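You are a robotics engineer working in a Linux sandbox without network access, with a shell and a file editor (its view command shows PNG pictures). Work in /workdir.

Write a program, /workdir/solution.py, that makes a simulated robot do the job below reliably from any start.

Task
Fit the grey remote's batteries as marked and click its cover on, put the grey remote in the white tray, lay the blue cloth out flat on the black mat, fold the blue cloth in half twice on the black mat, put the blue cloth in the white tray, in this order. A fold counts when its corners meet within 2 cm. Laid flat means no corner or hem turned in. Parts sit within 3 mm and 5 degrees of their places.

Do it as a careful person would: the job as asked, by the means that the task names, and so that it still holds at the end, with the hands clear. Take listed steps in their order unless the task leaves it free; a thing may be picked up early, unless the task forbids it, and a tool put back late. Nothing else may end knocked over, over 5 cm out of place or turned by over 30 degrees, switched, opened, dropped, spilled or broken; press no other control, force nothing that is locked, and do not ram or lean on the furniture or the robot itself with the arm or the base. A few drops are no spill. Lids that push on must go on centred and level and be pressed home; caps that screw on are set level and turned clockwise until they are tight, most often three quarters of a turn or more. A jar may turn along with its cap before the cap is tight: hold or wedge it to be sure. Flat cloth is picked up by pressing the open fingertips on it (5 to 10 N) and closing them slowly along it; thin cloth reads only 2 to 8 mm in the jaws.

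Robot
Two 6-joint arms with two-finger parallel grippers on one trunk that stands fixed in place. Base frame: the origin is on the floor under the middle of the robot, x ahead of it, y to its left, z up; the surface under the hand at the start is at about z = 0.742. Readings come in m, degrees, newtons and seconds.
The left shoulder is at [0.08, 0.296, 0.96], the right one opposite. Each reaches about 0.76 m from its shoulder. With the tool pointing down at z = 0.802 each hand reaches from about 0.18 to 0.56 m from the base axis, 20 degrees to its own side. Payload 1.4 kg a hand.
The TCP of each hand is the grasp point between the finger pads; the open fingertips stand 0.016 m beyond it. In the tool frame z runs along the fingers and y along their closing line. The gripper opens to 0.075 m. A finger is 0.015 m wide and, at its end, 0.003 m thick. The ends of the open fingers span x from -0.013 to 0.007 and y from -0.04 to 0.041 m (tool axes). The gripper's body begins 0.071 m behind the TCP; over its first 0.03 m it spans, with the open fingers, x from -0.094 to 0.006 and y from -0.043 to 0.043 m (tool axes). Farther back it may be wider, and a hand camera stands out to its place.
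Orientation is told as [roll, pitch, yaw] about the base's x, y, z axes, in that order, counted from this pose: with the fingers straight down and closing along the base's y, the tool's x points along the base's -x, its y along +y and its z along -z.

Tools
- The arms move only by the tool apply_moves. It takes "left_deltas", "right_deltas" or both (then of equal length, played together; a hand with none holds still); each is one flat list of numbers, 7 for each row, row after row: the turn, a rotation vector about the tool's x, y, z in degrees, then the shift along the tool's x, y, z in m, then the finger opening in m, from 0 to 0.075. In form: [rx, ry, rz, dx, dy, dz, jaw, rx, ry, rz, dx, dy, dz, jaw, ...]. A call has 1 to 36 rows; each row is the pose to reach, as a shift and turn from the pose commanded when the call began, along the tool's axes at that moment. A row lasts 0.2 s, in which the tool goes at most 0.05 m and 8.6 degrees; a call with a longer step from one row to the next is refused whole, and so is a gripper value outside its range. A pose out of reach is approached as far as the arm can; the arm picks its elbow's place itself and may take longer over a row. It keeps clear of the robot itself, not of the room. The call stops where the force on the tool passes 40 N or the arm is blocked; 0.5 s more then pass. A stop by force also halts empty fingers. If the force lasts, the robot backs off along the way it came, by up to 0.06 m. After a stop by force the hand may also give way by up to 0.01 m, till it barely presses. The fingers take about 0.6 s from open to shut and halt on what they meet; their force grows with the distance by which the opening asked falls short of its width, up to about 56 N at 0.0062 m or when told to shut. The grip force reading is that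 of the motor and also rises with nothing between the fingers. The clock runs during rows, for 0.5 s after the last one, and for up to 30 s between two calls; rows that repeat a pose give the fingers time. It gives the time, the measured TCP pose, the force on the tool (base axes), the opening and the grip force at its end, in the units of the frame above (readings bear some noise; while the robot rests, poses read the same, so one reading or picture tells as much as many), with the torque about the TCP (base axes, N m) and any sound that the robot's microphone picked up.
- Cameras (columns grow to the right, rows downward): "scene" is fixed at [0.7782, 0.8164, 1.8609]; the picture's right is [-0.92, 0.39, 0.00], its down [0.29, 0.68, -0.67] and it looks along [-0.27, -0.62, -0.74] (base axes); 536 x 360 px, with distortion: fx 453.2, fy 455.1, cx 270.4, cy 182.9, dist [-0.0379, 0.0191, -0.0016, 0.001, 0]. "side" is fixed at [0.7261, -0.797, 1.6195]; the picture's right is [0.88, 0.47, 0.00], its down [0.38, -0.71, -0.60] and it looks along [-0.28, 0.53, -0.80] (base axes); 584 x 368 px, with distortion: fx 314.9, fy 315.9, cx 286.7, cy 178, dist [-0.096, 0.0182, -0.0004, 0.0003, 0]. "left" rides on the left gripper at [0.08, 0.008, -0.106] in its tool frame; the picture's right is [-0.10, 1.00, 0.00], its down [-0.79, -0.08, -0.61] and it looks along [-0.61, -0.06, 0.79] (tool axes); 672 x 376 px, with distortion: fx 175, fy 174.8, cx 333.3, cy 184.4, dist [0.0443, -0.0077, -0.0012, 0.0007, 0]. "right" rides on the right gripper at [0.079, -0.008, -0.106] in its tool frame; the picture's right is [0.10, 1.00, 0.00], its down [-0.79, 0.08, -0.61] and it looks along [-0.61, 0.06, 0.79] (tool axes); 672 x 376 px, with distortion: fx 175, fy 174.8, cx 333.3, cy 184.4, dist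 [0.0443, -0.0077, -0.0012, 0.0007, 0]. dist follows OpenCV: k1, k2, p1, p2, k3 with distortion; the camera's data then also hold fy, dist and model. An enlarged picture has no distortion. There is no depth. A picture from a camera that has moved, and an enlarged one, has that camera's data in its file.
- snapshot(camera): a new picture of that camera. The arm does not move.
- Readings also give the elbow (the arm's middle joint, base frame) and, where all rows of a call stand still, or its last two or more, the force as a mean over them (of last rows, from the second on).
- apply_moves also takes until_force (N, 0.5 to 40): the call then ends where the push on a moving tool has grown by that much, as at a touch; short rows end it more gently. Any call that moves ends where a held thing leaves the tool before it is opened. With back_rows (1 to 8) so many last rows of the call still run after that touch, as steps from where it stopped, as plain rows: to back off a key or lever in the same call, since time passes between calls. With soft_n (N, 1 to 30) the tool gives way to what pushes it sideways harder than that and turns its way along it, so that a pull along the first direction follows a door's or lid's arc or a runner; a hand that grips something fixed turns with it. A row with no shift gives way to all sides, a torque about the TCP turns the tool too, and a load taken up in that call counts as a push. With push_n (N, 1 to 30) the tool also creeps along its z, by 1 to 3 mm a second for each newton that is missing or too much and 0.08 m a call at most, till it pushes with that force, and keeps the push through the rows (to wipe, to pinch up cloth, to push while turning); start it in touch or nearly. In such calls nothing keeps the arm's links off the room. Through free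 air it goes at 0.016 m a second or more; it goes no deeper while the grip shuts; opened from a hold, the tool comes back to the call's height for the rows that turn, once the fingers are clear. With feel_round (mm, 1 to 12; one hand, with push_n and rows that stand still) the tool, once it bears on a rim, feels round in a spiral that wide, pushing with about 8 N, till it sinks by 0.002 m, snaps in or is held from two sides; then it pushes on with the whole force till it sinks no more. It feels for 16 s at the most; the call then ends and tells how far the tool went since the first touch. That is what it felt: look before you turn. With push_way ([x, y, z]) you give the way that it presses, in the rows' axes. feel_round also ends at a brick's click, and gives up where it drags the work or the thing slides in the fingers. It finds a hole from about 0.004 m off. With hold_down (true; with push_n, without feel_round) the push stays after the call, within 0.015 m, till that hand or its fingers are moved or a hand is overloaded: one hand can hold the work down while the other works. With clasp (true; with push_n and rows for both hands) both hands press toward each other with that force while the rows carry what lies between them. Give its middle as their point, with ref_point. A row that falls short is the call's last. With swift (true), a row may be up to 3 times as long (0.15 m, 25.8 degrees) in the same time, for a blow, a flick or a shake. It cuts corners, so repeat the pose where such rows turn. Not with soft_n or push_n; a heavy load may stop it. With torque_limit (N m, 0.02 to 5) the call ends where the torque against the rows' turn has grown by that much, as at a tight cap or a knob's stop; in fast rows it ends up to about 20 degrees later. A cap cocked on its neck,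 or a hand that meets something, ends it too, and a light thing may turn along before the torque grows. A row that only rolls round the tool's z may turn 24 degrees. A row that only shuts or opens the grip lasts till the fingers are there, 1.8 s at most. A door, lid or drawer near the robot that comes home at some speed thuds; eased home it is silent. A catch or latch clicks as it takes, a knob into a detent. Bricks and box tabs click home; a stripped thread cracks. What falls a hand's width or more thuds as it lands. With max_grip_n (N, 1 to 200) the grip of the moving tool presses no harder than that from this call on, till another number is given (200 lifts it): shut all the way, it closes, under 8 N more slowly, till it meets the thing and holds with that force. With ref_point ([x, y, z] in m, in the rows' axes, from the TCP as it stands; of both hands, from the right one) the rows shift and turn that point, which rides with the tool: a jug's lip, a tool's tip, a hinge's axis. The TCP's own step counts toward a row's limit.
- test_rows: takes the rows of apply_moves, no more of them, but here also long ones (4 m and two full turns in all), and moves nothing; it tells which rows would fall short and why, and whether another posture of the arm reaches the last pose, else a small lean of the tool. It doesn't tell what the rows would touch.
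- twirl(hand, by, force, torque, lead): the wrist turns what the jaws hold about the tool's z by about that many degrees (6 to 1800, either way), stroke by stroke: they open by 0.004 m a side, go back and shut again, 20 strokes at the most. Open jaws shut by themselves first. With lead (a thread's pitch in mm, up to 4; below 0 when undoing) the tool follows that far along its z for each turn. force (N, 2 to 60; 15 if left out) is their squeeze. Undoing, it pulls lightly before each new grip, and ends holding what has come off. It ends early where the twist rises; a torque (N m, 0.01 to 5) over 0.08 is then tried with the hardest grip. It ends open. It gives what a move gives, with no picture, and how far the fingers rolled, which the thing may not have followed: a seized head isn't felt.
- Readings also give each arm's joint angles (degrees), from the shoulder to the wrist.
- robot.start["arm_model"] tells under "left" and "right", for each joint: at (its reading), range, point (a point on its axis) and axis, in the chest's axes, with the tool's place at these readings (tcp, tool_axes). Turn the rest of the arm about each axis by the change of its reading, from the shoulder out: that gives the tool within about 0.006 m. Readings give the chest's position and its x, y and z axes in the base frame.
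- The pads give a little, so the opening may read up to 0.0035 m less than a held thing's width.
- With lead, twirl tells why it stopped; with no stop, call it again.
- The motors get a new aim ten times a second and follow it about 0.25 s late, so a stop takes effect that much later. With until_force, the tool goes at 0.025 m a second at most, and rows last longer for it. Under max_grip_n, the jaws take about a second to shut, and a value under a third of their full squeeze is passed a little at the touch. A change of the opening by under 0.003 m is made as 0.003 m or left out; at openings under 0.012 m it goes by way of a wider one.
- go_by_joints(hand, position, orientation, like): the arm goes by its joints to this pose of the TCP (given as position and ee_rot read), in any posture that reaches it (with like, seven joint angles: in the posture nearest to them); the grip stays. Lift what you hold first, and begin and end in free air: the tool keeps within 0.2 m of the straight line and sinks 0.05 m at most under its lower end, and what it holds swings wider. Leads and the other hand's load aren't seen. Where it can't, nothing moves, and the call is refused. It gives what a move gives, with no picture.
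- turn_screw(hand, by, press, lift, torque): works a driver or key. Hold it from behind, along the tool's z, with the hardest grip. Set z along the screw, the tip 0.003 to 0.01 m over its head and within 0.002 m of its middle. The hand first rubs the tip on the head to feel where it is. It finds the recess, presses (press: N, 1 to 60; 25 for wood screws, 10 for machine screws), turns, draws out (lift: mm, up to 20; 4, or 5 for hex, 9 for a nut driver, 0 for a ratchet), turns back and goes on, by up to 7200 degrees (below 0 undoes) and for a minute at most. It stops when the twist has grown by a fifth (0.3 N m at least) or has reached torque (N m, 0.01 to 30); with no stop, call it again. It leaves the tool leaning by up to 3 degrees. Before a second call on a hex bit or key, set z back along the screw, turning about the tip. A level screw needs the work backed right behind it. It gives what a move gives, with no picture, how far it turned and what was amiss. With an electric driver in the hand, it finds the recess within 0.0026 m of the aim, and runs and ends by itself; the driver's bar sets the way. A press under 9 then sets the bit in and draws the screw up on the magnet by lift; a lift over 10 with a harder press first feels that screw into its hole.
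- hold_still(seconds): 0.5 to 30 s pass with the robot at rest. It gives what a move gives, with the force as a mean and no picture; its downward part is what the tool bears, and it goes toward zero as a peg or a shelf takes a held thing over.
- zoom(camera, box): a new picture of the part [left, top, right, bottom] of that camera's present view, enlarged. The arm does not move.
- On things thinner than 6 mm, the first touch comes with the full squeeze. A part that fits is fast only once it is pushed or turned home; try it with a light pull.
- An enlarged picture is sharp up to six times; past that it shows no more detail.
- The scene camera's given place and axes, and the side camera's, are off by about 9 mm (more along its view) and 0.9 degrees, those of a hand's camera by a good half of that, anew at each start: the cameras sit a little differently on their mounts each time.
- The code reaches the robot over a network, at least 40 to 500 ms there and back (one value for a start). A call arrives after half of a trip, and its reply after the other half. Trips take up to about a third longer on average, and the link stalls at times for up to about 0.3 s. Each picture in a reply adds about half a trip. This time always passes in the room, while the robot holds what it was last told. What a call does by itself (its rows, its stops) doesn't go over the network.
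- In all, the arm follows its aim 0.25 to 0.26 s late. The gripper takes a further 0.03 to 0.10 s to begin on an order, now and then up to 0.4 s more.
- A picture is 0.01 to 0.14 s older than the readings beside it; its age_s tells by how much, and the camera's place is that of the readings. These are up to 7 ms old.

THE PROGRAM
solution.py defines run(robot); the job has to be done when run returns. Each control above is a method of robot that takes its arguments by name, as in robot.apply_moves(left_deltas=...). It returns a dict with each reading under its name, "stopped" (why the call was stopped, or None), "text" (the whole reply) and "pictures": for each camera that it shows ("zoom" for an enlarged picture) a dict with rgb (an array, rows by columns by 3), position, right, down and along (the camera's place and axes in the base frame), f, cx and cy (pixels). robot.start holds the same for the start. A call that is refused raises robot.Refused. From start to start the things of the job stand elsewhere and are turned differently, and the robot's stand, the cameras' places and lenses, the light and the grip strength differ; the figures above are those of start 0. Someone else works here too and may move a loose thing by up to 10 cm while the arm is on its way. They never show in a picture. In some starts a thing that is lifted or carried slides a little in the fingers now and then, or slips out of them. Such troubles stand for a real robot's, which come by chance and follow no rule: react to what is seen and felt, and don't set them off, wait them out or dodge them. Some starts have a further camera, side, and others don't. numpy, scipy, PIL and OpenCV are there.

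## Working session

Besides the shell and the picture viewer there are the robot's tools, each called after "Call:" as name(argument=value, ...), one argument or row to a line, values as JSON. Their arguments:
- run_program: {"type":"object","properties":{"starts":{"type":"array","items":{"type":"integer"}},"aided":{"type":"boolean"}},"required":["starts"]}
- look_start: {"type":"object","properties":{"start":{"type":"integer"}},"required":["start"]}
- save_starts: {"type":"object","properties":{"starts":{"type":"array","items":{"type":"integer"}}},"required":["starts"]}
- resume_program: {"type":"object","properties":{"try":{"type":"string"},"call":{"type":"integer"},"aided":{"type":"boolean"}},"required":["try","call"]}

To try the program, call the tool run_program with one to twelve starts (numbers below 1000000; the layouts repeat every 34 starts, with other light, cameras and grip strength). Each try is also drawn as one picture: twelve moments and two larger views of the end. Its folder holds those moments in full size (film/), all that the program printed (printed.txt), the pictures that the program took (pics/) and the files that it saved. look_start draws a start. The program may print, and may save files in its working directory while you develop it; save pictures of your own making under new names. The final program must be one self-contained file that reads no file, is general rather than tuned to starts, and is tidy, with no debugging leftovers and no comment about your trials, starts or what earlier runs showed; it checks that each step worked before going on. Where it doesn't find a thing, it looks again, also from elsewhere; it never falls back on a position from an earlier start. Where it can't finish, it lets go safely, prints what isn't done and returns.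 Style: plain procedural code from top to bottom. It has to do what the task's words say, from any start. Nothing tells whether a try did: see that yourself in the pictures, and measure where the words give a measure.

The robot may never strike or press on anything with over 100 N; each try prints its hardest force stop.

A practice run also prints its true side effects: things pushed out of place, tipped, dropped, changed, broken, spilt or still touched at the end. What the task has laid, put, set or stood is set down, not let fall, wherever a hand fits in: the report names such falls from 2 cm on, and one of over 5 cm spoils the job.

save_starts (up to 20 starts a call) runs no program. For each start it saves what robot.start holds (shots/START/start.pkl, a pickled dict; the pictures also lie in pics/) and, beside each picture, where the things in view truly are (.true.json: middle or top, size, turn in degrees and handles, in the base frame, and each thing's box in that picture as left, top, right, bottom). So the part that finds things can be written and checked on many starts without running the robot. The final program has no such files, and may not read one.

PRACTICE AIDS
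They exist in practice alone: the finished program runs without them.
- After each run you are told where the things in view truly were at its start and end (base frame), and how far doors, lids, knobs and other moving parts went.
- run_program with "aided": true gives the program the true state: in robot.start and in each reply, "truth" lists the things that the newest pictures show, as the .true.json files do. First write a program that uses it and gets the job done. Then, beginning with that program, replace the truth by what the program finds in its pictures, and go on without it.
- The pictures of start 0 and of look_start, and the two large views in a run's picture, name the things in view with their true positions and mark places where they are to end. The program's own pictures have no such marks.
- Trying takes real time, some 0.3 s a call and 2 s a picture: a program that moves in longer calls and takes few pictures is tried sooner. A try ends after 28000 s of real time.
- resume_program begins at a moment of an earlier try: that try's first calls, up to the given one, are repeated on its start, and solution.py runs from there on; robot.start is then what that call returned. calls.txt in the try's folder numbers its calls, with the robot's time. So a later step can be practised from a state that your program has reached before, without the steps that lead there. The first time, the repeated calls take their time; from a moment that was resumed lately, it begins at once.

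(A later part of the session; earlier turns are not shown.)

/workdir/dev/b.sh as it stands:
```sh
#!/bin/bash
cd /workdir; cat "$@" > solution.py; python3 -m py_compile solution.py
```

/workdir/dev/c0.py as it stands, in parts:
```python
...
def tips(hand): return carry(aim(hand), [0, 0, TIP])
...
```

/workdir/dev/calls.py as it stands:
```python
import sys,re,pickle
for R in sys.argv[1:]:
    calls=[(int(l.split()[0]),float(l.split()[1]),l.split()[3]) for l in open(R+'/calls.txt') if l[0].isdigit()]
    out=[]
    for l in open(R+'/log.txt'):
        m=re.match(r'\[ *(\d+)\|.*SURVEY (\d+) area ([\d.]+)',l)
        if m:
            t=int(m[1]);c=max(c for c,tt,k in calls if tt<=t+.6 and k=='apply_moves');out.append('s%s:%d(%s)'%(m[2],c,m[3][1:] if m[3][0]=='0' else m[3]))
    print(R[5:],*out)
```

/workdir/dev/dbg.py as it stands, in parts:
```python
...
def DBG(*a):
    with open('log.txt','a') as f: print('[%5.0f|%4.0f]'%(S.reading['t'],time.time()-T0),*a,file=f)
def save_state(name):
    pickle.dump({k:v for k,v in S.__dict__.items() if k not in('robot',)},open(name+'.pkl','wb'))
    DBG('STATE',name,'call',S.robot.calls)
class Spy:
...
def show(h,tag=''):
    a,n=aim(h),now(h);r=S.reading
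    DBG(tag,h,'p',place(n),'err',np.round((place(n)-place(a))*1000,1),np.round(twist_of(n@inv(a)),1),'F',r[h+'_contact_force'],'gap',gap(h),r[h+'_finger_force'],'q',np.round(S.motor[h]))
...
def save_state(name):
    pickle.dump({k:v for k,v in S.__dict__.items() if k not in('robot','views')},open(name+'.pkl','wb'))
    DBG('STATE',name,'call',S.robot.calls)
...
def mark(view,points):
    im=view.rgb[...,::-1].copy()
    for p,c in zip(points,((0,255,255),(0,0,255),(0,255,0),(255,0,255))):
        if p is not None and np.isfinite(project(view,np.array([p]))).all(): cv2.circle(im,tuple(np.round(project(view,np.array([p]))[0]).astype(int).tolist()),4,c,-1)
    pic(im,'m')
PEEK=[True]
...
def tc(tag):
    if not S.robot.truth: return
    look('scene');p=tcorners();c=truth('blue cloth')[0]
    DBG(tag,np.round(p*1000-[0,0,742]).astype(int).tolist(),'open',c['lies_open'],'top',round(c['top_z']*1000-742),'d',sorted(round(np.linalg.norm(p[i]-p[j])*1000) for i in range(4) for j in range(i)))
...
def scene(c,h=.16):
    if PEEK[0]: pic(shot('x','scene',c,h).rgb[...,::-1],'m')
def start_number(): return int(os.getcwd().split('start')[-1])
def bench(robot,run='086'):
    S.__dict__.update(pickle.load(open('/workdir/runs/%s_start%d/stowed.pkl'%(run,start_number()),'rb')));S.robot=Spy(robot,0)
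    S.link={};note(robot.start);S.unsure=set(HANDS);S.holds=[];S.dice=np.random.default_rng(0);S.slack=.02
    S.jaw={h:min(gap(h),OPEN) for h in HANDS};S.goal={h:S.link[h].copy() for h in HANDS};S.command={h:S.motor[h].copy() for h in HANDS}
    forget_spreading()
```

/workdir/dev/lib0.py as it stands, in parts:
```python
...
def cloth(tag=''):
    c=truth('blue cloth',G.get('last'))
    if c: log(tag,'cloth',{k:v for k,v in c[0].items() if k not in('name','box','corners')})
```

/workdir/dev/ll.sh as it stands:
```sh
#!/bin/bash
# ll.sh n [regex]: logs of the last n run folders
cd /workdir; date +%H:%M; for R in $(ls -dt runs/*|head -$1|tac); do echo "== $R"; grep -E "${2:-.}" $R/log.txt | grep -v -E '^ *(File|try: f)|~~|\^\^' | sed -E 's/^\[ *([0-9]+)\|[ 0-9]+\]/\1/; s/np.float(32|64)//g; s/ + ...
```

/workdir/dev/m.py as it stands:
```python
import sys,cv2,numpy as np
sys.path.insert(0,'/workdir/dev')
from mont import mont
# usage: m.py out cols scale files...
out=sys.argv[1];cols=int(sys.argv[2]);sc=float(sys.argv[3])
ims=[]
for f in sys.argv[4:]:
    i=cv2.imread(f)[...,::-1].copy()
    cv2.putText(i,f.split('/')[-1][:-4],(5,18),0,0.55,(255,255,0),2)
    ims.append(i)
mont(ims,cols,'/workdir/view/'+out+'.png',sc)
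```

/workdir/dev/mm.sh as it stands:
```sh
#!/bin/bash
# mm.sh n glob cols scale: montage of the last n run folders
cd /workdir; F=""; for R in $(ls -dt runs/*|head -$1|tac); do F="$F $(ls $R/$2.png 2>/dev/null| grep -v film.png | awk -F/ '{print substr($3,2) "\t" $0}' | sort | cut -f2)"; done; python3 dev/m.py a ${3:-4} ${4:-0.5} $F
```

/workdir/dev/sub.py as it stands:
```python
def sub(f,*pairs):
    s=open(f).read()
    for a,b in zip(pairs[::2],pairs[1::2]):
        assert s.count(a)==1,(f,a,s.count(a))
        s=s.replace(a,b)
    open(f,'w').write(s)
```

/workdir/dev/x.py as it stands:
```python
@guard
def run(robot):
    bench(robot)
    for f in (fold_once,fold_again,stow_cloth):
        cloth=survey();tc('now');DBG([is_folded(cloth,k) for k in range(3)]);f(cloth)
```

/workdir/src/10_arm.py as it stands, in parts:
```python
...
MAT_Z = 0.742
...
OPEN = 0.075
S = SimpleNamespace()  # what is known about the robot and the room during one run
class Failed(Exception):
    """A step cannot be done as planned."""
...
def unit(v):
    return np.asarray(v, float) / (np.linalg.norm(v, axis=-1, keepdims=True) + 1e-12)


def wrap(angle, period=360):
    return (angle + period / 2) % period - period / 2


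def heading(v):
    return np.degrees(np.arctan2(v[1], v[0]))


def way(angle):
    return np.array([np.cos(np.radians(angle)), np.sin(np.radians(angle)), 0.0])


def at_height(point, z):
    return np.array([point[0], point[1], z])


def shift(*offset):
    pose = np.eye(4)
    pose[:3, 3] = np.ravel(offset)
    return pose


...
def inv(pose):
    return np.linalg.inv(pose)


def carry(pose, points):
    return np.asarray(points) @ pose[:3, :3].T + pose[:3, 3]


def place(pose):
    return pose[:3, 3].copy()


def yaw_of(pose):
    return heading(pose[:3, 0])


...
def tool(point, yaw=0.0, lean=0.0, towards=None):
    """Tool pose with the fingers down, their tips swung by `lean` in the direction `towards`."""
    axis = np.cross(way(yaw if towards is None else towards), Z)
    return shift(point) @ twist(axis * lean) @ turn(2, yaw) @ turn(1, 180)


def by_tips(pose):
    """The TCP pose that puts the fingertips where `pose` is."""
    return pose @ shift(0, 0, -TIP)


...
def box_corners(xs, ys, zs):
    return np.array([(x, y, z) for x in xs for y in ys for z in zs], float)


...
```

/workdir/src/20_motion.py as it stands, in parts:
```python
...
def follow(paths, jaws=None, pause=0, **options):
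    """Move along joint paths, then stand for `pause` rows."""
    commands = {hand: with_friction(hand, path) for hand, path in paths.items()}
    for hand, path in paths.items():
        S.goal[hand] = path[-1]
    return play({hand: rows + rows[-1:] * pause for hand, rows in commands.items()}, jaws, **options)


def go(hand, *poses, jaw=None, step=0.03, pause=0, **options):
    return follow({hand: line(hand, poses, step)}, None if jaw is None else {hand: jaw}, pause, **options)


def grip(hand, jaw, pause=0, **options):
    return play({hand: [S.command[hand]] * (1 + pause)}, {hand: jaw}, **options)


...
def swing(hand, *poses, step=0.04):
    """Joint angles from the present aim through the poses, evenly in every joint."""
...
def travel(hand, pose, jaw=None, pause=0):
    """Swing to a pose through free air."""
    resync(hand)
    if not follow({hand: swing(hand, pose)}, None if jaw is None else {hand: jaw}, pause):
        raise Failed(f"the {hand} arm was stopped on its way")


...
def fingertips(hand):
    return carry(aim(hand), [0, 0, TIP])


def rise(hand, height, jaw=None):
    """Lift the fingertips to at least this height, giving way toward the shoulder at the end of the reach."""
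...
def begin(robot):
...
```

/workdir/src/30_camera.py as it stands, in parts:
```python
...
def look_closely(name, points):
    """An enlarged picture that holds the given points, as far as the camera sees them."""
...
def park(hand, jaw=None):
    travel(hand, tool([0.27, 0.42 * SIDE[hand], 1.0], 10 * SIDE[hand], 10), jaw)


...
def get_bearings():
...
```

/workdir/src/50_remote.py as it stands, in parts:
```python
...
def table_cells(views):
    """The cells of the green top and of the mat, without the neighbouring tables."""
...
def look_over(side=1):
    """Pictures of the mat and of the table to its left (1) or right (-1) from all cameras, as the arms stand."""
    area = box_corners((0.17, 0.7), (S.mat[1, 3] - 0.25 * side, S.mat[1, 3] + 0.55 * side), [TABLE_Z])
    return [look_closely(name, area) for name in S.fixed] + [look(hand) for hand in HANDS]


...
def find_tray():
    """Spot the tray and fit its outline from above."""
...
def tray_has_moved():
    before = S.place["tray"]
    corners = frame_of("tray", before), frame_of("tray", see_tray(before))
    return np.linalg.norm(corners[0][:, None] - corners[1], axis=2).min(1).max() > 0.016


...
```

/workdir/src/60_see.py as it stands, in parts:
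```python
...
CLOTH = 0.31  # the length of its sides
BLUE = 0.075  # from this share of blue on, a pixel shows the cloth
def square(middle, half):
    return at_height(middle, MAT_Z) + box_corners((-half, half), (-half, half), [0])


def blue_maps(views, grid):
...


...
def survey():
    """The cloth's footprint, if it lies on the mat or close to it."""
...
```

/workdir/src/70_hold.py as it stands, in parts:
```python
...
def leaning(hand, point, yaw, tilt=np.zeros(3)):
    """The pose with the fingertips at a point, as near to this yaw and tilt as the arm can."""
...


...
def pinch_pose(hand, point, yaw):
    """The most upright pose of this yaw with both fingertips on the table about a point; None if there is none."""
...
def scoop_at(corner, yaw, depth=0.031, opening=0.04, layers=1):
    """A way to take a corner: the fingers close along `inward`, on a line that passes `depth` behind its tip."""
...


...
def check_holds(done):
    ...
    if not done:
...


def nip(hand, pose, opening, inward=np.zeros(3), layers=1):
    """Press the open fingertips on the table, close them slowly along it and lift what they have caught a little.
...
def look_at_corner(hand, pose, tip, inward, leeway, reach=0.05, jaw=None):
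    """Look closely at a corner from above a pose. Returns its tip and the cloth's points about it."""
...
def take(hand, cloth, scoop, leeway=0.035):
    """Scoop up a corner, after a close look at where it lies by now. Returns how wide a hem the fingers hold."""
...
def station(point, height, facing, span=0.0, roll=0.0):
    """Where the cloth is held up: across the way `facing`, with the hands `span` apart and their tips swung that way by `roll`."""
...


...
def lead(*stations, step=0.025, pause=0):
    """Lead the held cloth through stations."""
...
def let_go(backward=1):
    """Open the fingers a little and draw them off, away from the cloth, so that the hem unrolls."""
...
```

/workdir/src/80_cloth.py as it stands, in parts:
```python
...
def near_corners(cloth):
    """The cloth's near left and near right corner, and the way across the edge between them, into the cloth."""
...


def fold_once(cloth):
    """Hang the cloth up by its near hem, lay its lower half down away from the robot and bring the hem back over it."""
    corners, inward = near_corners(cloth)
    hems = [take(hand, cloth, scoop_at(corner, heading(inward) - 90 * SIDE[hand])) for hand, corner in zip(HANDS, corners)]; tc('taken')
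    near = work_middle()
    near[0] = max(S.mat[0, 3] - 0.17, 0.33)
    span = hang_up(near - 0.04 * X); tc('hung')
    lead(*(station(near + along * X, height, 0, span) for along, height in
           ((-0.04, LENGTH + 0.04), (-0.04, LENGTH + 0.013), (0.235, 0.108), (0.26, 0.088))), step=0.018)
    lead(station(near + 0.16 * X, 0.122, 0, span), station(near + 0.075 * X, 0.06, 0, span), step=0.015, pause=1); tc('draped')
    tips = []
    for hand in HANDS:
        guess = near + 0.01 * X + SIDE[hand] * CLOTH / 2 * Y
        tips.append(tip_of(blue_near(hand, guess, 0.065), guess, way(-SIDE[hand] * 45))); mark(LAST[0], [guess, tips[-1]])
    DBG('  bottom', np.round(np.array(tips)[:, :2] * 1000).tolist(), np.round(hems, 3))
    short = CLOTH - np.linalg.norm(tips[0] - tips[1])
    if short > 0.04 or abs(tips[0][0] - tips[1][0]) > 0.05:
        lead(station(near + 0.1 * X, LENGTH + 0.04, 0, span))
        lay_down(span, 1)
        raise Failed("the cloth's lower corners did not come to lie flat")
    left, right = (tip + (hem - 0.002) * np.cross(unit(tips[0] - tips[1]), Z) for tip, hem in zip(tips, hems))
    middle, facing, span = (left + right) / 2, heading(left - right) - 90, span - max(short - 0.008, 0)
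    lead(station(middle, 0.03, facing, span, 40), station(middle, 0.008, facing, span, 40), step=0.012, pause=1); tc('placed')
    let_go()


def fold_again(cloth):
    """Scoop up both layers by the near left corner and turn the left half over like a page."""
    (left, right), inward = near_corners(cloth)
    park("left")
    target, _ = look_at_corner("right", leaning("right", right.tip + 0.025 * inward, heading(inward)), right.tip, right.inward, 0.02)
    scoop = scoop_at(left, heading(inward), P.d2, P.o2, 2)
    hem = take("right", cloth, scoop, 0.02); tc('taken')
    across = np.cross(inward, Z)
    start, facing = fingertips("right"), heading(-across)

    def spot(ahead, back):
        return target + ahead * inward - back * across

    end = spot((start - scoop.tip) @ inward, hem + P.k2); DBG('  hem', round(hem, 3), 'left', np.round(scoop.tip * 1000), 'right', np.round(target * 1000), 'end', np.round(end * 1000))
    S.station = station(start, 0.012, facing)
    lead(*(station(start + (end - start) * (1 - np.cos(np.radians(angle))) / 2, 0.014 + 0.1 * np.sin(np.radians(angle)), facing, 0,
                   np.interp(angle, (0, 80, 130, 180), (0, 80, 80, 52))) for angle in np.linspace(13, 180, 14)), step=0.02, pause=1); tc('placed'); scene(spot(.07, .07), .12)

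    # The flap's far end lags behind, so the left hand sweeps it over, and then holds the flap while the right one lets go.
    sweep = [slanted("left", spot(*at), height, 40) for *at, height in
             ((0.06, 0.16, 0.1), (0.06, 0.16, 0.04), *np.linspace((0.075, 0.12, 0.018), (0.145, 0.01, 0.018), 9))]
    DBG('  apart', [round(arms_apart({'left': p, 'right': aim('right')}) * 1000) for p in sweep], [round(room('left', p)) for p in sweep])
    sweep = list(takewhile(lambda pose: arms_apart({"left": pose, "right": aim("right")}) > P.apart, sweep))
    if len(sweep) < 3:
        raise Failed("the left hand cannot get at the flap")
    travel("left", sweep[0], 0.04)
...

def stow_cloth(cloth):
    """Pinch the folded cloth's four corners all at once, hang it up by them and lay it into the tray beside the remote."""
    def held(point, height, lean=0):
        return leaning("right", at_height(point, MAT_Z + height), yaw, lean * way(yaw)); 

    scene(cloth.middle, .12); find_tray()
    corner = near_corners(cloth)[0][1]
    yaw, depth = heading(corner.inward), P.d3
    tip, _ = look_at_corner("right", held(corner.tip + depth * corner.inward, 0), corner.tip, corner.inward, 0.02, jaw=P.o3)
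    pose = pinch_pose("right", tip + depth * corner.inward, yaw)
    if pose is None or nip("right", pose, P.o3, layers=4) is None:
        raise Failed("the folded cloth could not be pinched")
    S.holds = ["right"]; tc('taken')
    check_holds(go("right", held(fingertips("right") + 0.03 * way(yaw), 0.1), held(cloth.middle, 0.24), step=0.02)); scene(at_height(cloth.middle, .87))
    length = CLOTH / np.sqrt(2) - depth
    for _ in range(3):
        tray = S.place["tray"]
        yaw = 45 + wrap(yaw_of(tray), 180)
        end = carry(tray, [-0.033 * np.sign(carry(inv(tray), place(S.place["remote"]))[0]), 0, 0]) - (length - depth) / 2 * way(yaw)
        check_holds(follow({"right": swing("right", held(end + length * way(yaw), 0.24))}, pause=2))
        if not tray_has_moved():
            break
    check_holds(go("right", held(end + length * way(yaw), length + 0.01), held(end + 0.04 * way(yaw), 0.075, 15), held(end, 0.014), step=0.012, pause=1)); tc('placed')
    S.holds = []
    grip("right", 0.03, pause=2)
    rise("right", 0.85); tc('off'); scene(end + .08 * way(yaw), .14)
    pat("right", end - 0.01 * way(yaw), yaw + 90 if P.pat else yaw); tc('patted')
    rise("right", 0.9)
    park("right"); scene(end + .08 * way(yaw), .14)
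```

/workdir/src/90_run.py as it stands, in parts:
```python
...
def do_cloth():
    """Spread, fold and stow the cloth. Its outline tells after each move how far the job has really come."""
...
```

View /workdir/view/a.png

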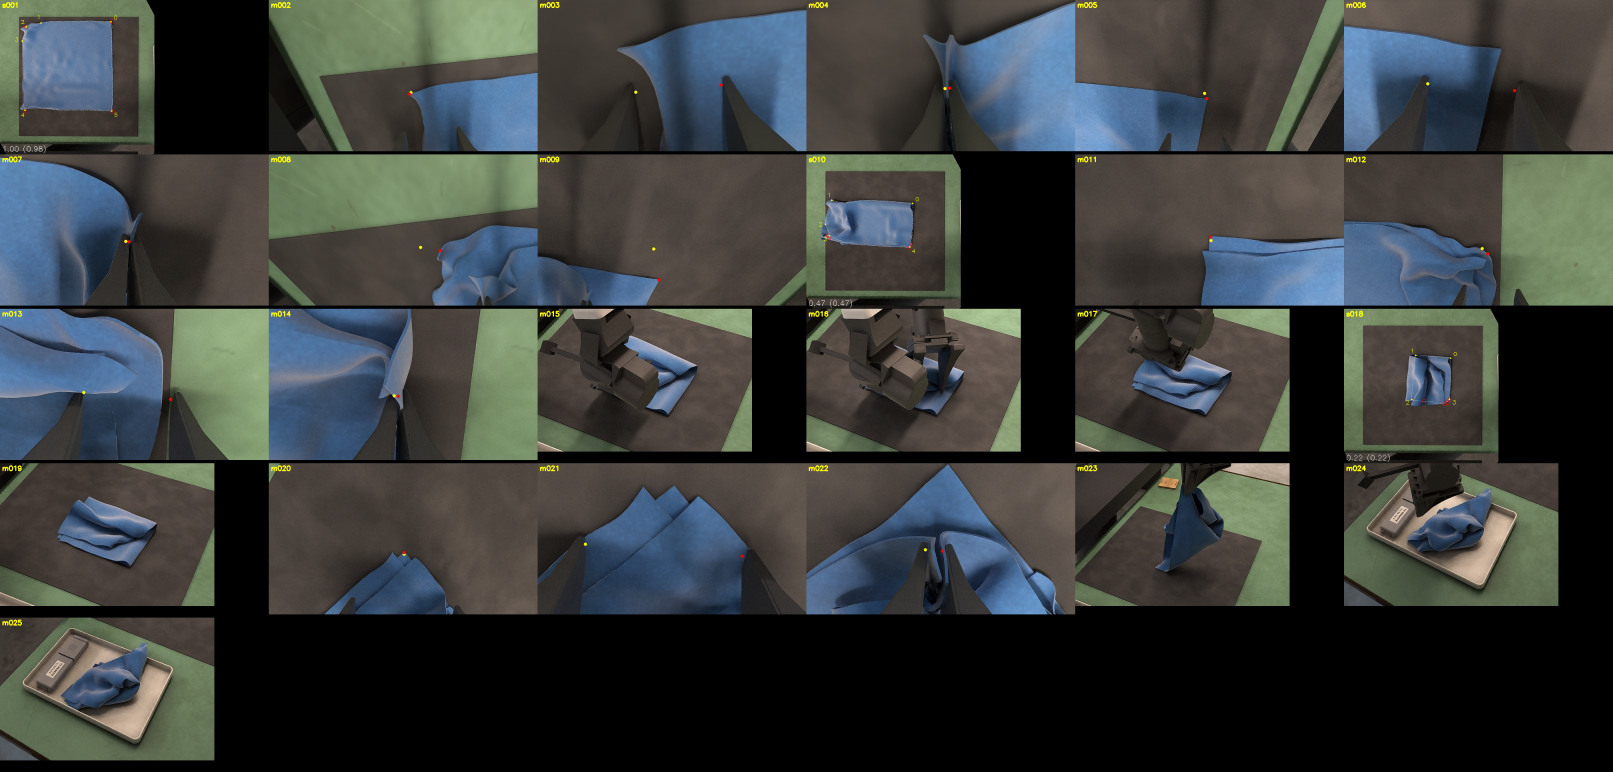

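```bash
cd /workdir
cat dev/e11.py; python3 - <<'E'
import sys;sys.path.insert(0,'dev')
from sub import sub
f='src/80_cloth.py'
sub(f,'''    left, right = (tip + (hem - 0.002) * np.cross(unit(tips[0] - tips[1]), Z) for tip, hem in zip(tips, hems))
    middle, facing, span = (left + right) / 2, heading(left - right) - 90, span - max(short - 0.008, 0)
''','''    left, right = (tip + hem * np.cross(unit(tips[0] - tips[1]), Z) for tip, hem in zip(tips, hems))
    middle, facing, span = (left + right) / 2, heading(left - right) - 90, span - np.clip(short, 0.004, 0.015)
''')
sub(f,'''    lead(*(station(start + (end - start) * (1 - np.cos(np.radians(angle))) / 2, 0.014 + 0.1 * np.sin(np.radians(angle)), facing, 0,
                   np.interp(angle, (0, 80, 130, 180), (0, 80, 80, 52))) for angle in np.linspace(13, 180, 14)), step=0.02, pause=1); tc('placed'); scene(spot(.07, .07), .12)
''','''    arc = [station(start + (end - start) * (1 - np.cos(np.radians(angle))) / 2, 0.014 + 0.1 * np.sin(np.radians(angle)), facing, 0,
                   np.interp(angle, (0, 80, 130, 180), (0, 80, 80, 52))) for angle in np.linspace(0, 180, 15)]
    lead(*arc[1:6], step=0.02, pause=1)
    if left_behind(scoop.tip + 0.025 * left.inward, 0.015):
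        lead(*arc[4::-1], step=0.02)
        let_go(); tc('back')
        raise Failed("a layer stayed behind")
    lead(*arc[6:], step=0.02, pause=1); tc('placed'); scene(spot(.07, .07), .12)
''')
sub(f,'''def fold_again(cloth):''','''def left_behind(point, half):
    """Whether a layer still lies about a point from which the right hand has lifted the cloth."""
    steps = np.linspace(-half, half, 11)
    grid = point + box_corners(steps, steps, [0])
    views = [look_closely(name, square(point, 0.05)) for name in (*S.fixed, "right")]; mark(views[-1], [point])
    maps = blue_maps(views, grid); DBG('  behind', np.round((maps > BLUE).mean(1), 2), np.round(np.isfinite(maps).mean(1), 2)); tc('lifted')
    return (~(maps < BLUE).any(0) & (maps > BLUE).any(0)).mean() > 0.3


def fold_again(cloth):''')
sub(f,"end = spot((start - scoop.tip) @ inward, hem + P.k2)","end = spot((start - scoop.tip) @ inward + 0.003, hem + P.k2)")
s=open(f).read();s=s[:s.index('def stow_cloth')]+'''def stow_cloth(cloth):
    """Pinch the folded cloth's four corners all at once, hang it up by them and lay it into the tray beside the remote."""
    def held(point, height, lean=0):
        return leaning("right", at_height(point, MAT_Z + height), diagonal + twisted, lean * way(diagonal - twisted))

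    scene(cloth.middle, .12); find_tray()
    (_, corner), inward = near_corners(cloth)
    diagonal = heading(corner.inward)
    if P.beak:
        twisted = 0
        tip, _ = look_at_corner("right", held(corner.tip + P.d3 * corner.inward, 0), corner.tip, corner.inward, 0.02, jaw=OPEN)
        pose = pinch_pose("right", tip + P.d3 * corner.inward, diagonal)
        if pose is None or nip("right", pose, OPEN, layers=4) is None:
            raise Failed("the folded cloth could not be pinched")
        S.holds = ["right"]
    else:
        twisted = 45
        scoop = scoop_at(corner, diagonal + twisted, 0.035, 0.045, 4)
        take("right", cloth, scoop, 0.02)
        tip = scoop.tip
    start = fingertips("right"); tc('taken')
    depth = (start - tip) @ corner.inward
    check_holds(go("right", held(start + 0.02 * corner.inward, 0.05), held(start + 0.045 * corner.inward, 0.09), step=0.015, pause=1))
    if left_behind(tip + 0.018 * corner.inward, 0.008):
        check_holds(go("right", held(start + 0.02 * corner.inward, 0.05), held(start, 0.012), step=0.012, pause=1))
        raise Failed("a layer stayed behind")
    check_holds(go("right", held(cloth.middle, 0.24), step=0.02)); scene(at_height(cloth.middle, .87))
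    length = CLOTH / np.sqrt(2) - depth
    for _ in range(3):
        tray = S.place["tray"]
        diagonal = 45 + wrap(yaw_of(tray), 180)
        end = carry(tray, [-0.033 * np.sign(carry(inv(tray), place(S.place["remote"]))[0]), 0, 0]) - (length - depth) / 2 * way(diagonal)
        check_holds(follow({"right": swing("right", held(end + length * way(diagonal), 0.24))}, pause=2))
        if not tray_has_moved():
            break
    check_holds(go("right", held(end + length * way(diagonal), length + 0.01), held(end + 0.04 * way(diagonal), 0.075, 15),
                   held(end, 0.014, twisted / 2), step=0.012, pause=1)); tc('placed')
    S.holds = []
    grip("right", 0.03 if P.beak else 0.02, pause=2)
    go("right", held(end - twisted / 3000 * way(diagonal - twisted), 0.026, twisted / 2), held(end - twisted / 2200 * way(diagonal - twisted), 0.08), step=0.012)
    rise("right", 0.9); tc('off')
    park("right"); scene(end + .08 * way(diagonal), .14)


''';open(f,'w').write(s)
E
cat > dev/p.py <<'E'
P=SimpleNamespace(d2=.035,o2=.045,d3=.024,k2=.010,apart=.01,n=18,beak=0)
E
cat > dev/full.py <<'E'
_run=run
@guard
def run(robot):
    P.beak=start_number()%2
    _run(Spy(robot))
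E
cat > dev/cl.py <<'E'
# cloth only; the small parts stay where they are
@guard
def run(robot):
    P.beak=start_number()%2
    begin(Spy(robot));S.place,S.filled,S.load={},[],None
    get_bearings();S.table=table_cells(look_over());PEEK[0]=False
    t=find_tray();S.place['remote']=t@shift(.103,0,0);save_state('stowed')
    do_cloth();save_state('end')
E
dev/b.sh src/[1-9]*.py dev/dbg.py dev/p.py dev/x.py
```

```text
P=SimpleNamespace(d2=.055,o2=.04,d3=.055,o3=.05,h=.1,t=.0015,b=5.5,b1=3,n=7)
@guard
def run(robot):
    begin(Spy(robot));get_bearings();PEEK[0]=False
    S.place={};S.filled=[];S.load=None;S.holds=[];S.dice=np.random.default_rng(0);S.table=table_cells(look_over())
    find_tray();save_state('cal')
    c=spread(None);save_state('flat');PEEK[0]=True
    fold_once(c);tc('off');c=survey();DBG(is_rectangle(c,CLOTH,CLOTH/2,.02));save_state('half')
    fold_again(c);tc('off');c=survey();DBG(is_rectangle(c,CLOTH/2,CLOTH/2,.02));save_state('quarter')
    stow_cloth(c);tc('off');save_state('intray');rise('right',.9);park('right');scene(place(S.place['tray']),.14)
```

Call:
resume_program(
  try="086_start22",
  call=474,
  aided=true,
)

```text
start 22: the program ran to its end; ended at 1032 s after 133 calls; force stops 0; side effects: hb cloth is still touched; picture: runs/096_start22/film.png
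truly, at the start (base frame, m): grey remote middle [0.497, 0.28, 0.751], turned -86.0 degrees; red battery middle [0.534, 0.415, 0.747], turned 0.0 degrees; red battery middle [0.373, 0.279, 0.755], turned -83.0 degrees; battery cover middle [0.367, 0.191, 0.746], turned -168.0 degrees; white tray top [0.51, -0.47, 0.744], turned -105.0 degrees; blue cloth middle [0.651, 0.352, 0.758], its own corners [[0.517, 0.35, 0.741], [0.598, 0.25, 0.741], [0.726, 0.361, 0.741], [0.595, 0.432, 0.749]], 30% lying open; black mat top [0.536, -0.08, 0.742], turned -90.0 degrees; battery rest middle [0.353, 0.277, 0.745], turned -83.0 degrees
truly, at the end (base frame, m): grey remote middle [0.406, -0.445, 0.755], turned 75.0 degrees; battery cover middle [0.395, -0.485, 0.761], turned 76.0 degrees; white tray top [0.511, -0.472, 0.744], turned -104.0 degrees; blue cloth middle [0.42, -0.133, 0.75], its own corners [[0.379, -0.19, 0.769], [0.378, -0.205, 0.759], [0.343, -0.213, 0.743], [0.38, -0.182, 0.778]], 27% lying open; black mat top [0.536, -0.08, 0.742], turned -90.0 degrees; battery rest middle [0.352, 0.277, 0.745], turned -83.0 degrees; white tray middle [0.511, -0.472, 0.752], turned -104.0 degrees
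```

```bash
cd /workdir; dev/ll.sh 1; dev/mm.sh 1 '[ms]*' 6 0.4
```

```text
11:19
== runs/096_start22
842 SURVEY 1 area 1.00 [(0,95,4),(1,86,5),(2,86,2),(3,96,5)]
842 now [[325,86,2],[333,-211,14],[643,-220,9],[631,84,5]] open 0.96 top 16 d [297,304,306,310,419,442]
842 flaws [-3. 5. 9. 3.] 8 slack 20
842 rect [306. 302. 300. 303.] fill 1.05 box [ 3. 18. 9. 17.]
842 [np.True_,False,False]
862 nip left 0.04 gap 0.0021 in -1 up -4
881 nip right 0.04 gap 0.0018 in -8 up -2
881 taken [[356,83,32],[364,-202,34],[643,-220,9],[631,84,5]] open 0.9 top 34 d [276,281,285,304,392,419]
889 span 0.258
889 hung [[318,90,346],[318,-205,356],[326,-200,45],[343,93,67]] open 0.07 top 357 d [280,294,295,311,416,418]
900 draped [[439,88,73],[439,-201,79],[343,-204,1],[364,93,8]] open 0.54 top 79 d [99,124,289,298,312,315]
900 bottom [[364,90],[346,-202]] [0.03 0.023]
905 placed [[388,86,17],[353,-196,20],[342,-204,1],[364,94,8]] open 0.49 top 25 d [23,27,284,290,294,299]
913 SURVEY 10 area 0.50 [(0,88,3),(1,92,1),(2,103,4),(3,98,4)]
913 now [[369,93,15],[345,-203,14],[340,-205,1],[363,95,6]] open 0.5 top 22 d [11,14,297,299,300,301]
913 rect [306. 133. 301. 150.] fill 1.11 box [19. 7. 6. 11.]
913 [False,np.True_,False]
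938 nip right 0.045 gap 0.0039 in 0 up -1
938 taken [[392,72,35],[345,-203,14],[340,-205,1],[380,87,23]] open 0.47 top 35 d [14,23,280,284,292,295]
938 hem 0.036 left [367. 97. 744.] right [ 342. -203. 744.] end [ 374. -159. 744.]
942 behind [0. 0. 0.25] [1. 0. 1.]
942 lifted [[386,-16,109],[346,-203,14],[340,-205,1],[375,-1,117]] open 0.38 top 122 d [14,20,213,222,228,237]
949 placed [[374,-171,34],[346,-203,14],[340,-205,1],[361,-153,38]] open 0.27 top 38 d [14,23,47,57,58,67]
949 apart [120,89,44,31,21,15,4,-10,-17,-13,-11] [71,67,70,65,59,53,46,38,30,19,7]
958 swept [[374,-170,34],[346,-203,14],[340,-205,1],[361,-153,38]] open 0.27 top 38 d [14,22,48,57,59,67]
967 pinned [[374,-170,34],[346,-203,14],[340,-205,1],[362,-153,38]] open 0.27 top 38 d [14,21,48,58,59,68]
971 off [[362,-190,13],[346,-203,14],[340,-205,1],[353,-180,30]] open 0.27 top 33 d [14,21,22,29,29,40]
979 stroked [[358,-194,5],[347,-207,14],[340,-205,1],[349,-190,13]] open 0.27 top 29 d [13,15,17,19,21,21]
988 SURVEY 19 area 0.27 [(0,91,2),(1,91,2),(2,86,4),(3,98,3)]
988 now [[358,-194,5],[347,-207,14],[340,-205,1],[349,-189,13]] open 0.27 top 29 d [13,15,18,19,21,22]
988 rect [156. 152. 154. 149.] fill 1.09 box [4. 8. 6. 4.]
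988 [False,False,np.True_]
996 search tray [ 0.514 -0.46 0.74 ] 164 0.74
1002 tray [ 0.5095 -0.4648 0.7407] 165.68234662647654 0.7119205298013245
1024 nip right 0.045 gap 0.0029 in -1 up 1
1024 taken [[374,-182,25],[374,-198,15],[340,-205,1],[373,-174,35]] open 0.27 top 36 d [13,19,31,37,48,57]
1028 behind [1. 1. 1.] [1. 1. 1.]
1028 lifted [[411,-153,102],[410,-169,92],[340,-205,1],[412,-145,112]] open 0.26 top 113 d [13,19,31,120,134,145]
1032 Traceback (most recent call last):
 cloth=survey();tc('now');DBG([is_folded(cloth,k) for k in range(3)]);f(cloth)
 raise Failed("a layer stayed behind")
<run_path>.Failed: a layer stayed behind
```

View /workdir/view/a.png

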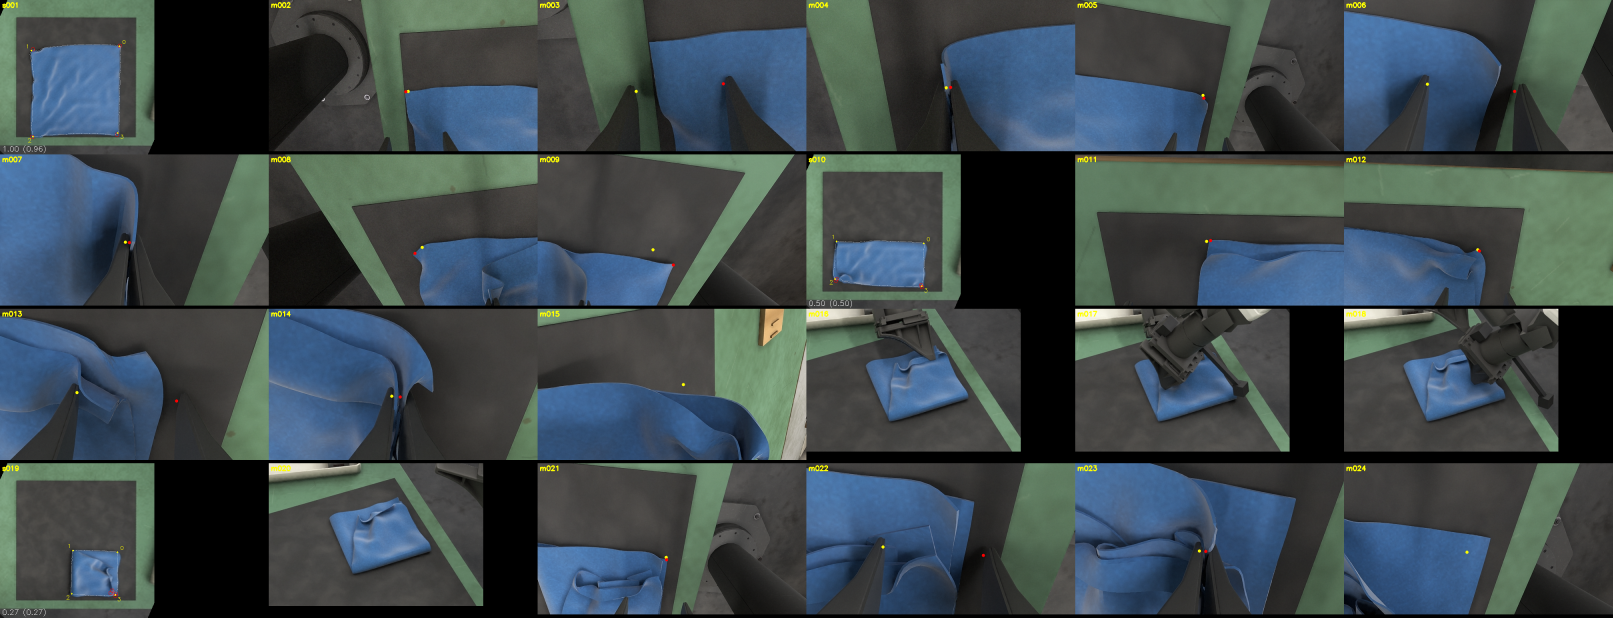

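```bash
cd /workdir
python3 dev/calls.py runs/096_start22; grep -n -E "^(8[5-9]|9[0-9]|10[0-3]) " runs/096_start22/calls.txt | cut -d: -f2 | tr '\n' ';'; cat > dev/x.py <<'E'
def spin(middle, to, start, by, z):
    poses=[by_tips(tool(at_height(middle+(to-middle)*k,MAT_Z+z),start+by*k)) for k in np.linspace(0,1,19)]
    rise('right',.82);travel('right',shift(0,0,.06)@poses[0],OPEN)
    go('right',poses[0],step=.008,pause=1);show('right','down');tc('down')
    go('right',*poses[1:],pause=1);show('right','end');tc('turned');scene(to,.14)
    rise('right',.84)
@guard
def run(robot):
    bench(robot);cloth=survey();tc('now');park('left')
    m=cloth.middle;to=m+[.03,.02,0]
    spin(m,to,60,-90,.002)
    spin(to,to,60,-90,.000)
    cloth=survey();tc('now');scene(cloth.middle,.12)
E
dev/b.sh src/[1-9]*.py dev/dbg.py dev/p.py dev/x.py
```

```text
096_start22 s1:477(1.00) s10:522(.50) s19:571(.27)
85 158.5 s zoom;86 160.2 s apply_moves;87 161.8 s apply_moves;88 163.5 s apply_moves;89 165.3 s apply_moves;90 167.1 s apply_moves;91 168.9 s apply_moves;92 170.8 s apply_moves;93 172.2 s apply_moves;94 173.6 s apply_moves;95 174.6 s apply_moves;96 181.1 s apply_moves;97 181.4 s zoom;98 182.1 s snapshot;99 183.9 s apply_moves;100 186.3 s apply_moves;101 187.6 s apply_moves;102 188.8 s apply_moves;103 190.0 s apply_moves;
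```

```bash
cd /workdir; ls; ls src dev; wc -l src/*.py; cat dev/x.py; cat dev/p.py
```

```text
__pycache__
dev
pics
runs
shots
solution.py
src
start0
view
dev:
b.sh
c0.py
c1.py
cal0.pkl
cal1.pkl
cal1.py
cal2.pkl
cal2.py
cal3.py
calls.py
cl.py
dbg.py
e1.py
e10.py
e11.py
e12.py
e2.py
e3.py
e4.py
e5.py
e6.py
e7.py
e8.py
e9.py
full.py
fv.py
g.py
hd.py
kin.py
l.sh
lib0.py
ll.sh
m.py
mm.sh
mont.py
off.py
old2_70_hold.txt
old2_80_cloth.txt
old_70_hold.txt
p.py
reach.py
sub.py
summ.py
sv.py
t.py
t2.py
t3.py
t4.py
t5.py
t6.py
t7.py
v.sh
x.py
x1.py

src:
10_arm.py
20_motion.py
30_camera.py
40_parts.py
50_remote.py
60_see.py
70_hold.py
75_spread.py
80_cloth.py
90_run.py
   246 src/10_arm.py
   249 src/20_motion.py
   307 src/30_camera.py
   235 src/40_parts.py
   496 src/50_remote.py
   148 src/60_see.py
   249 src/70_hold.py
   196 src/75_spread.py
   131 src/80_cloth.py
    38 src/90_run.py
  2295 total
def spin(middle, to, start, by, z):
    poses=[by_tips(tool(at_height(middle+(to-middle)*k,MAT_Z+z),start+by*k)) for k in np.linspace(0,1,19)]
    rise('right',.82);travel('right',shift(0,0,.06)@poses[0],OPEN)
    go('right',poses[0],step=.008,pause=1);show('right','down');tc('down')
    go('right',*poses[1:],pause=1);show('right','end');tc('turned');scene(to,.14)
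    rise('right',.84)
@guard
def run(robot):
    bench(robot);cloth=survey();tc('now');park('left')
    m=cloth.middle;to=m+[.03,.02,0]
    spin(m,to,60,-90,.002)
    spin(to,to,60,-90,.000)
    cloth=survey();tc('now');scene(cloth.middle,.12)
P=SimpleNamespace(d2=.035,o2=.045,d3=.024,k2=.010,apart=.01,n=18,beak=0)
```

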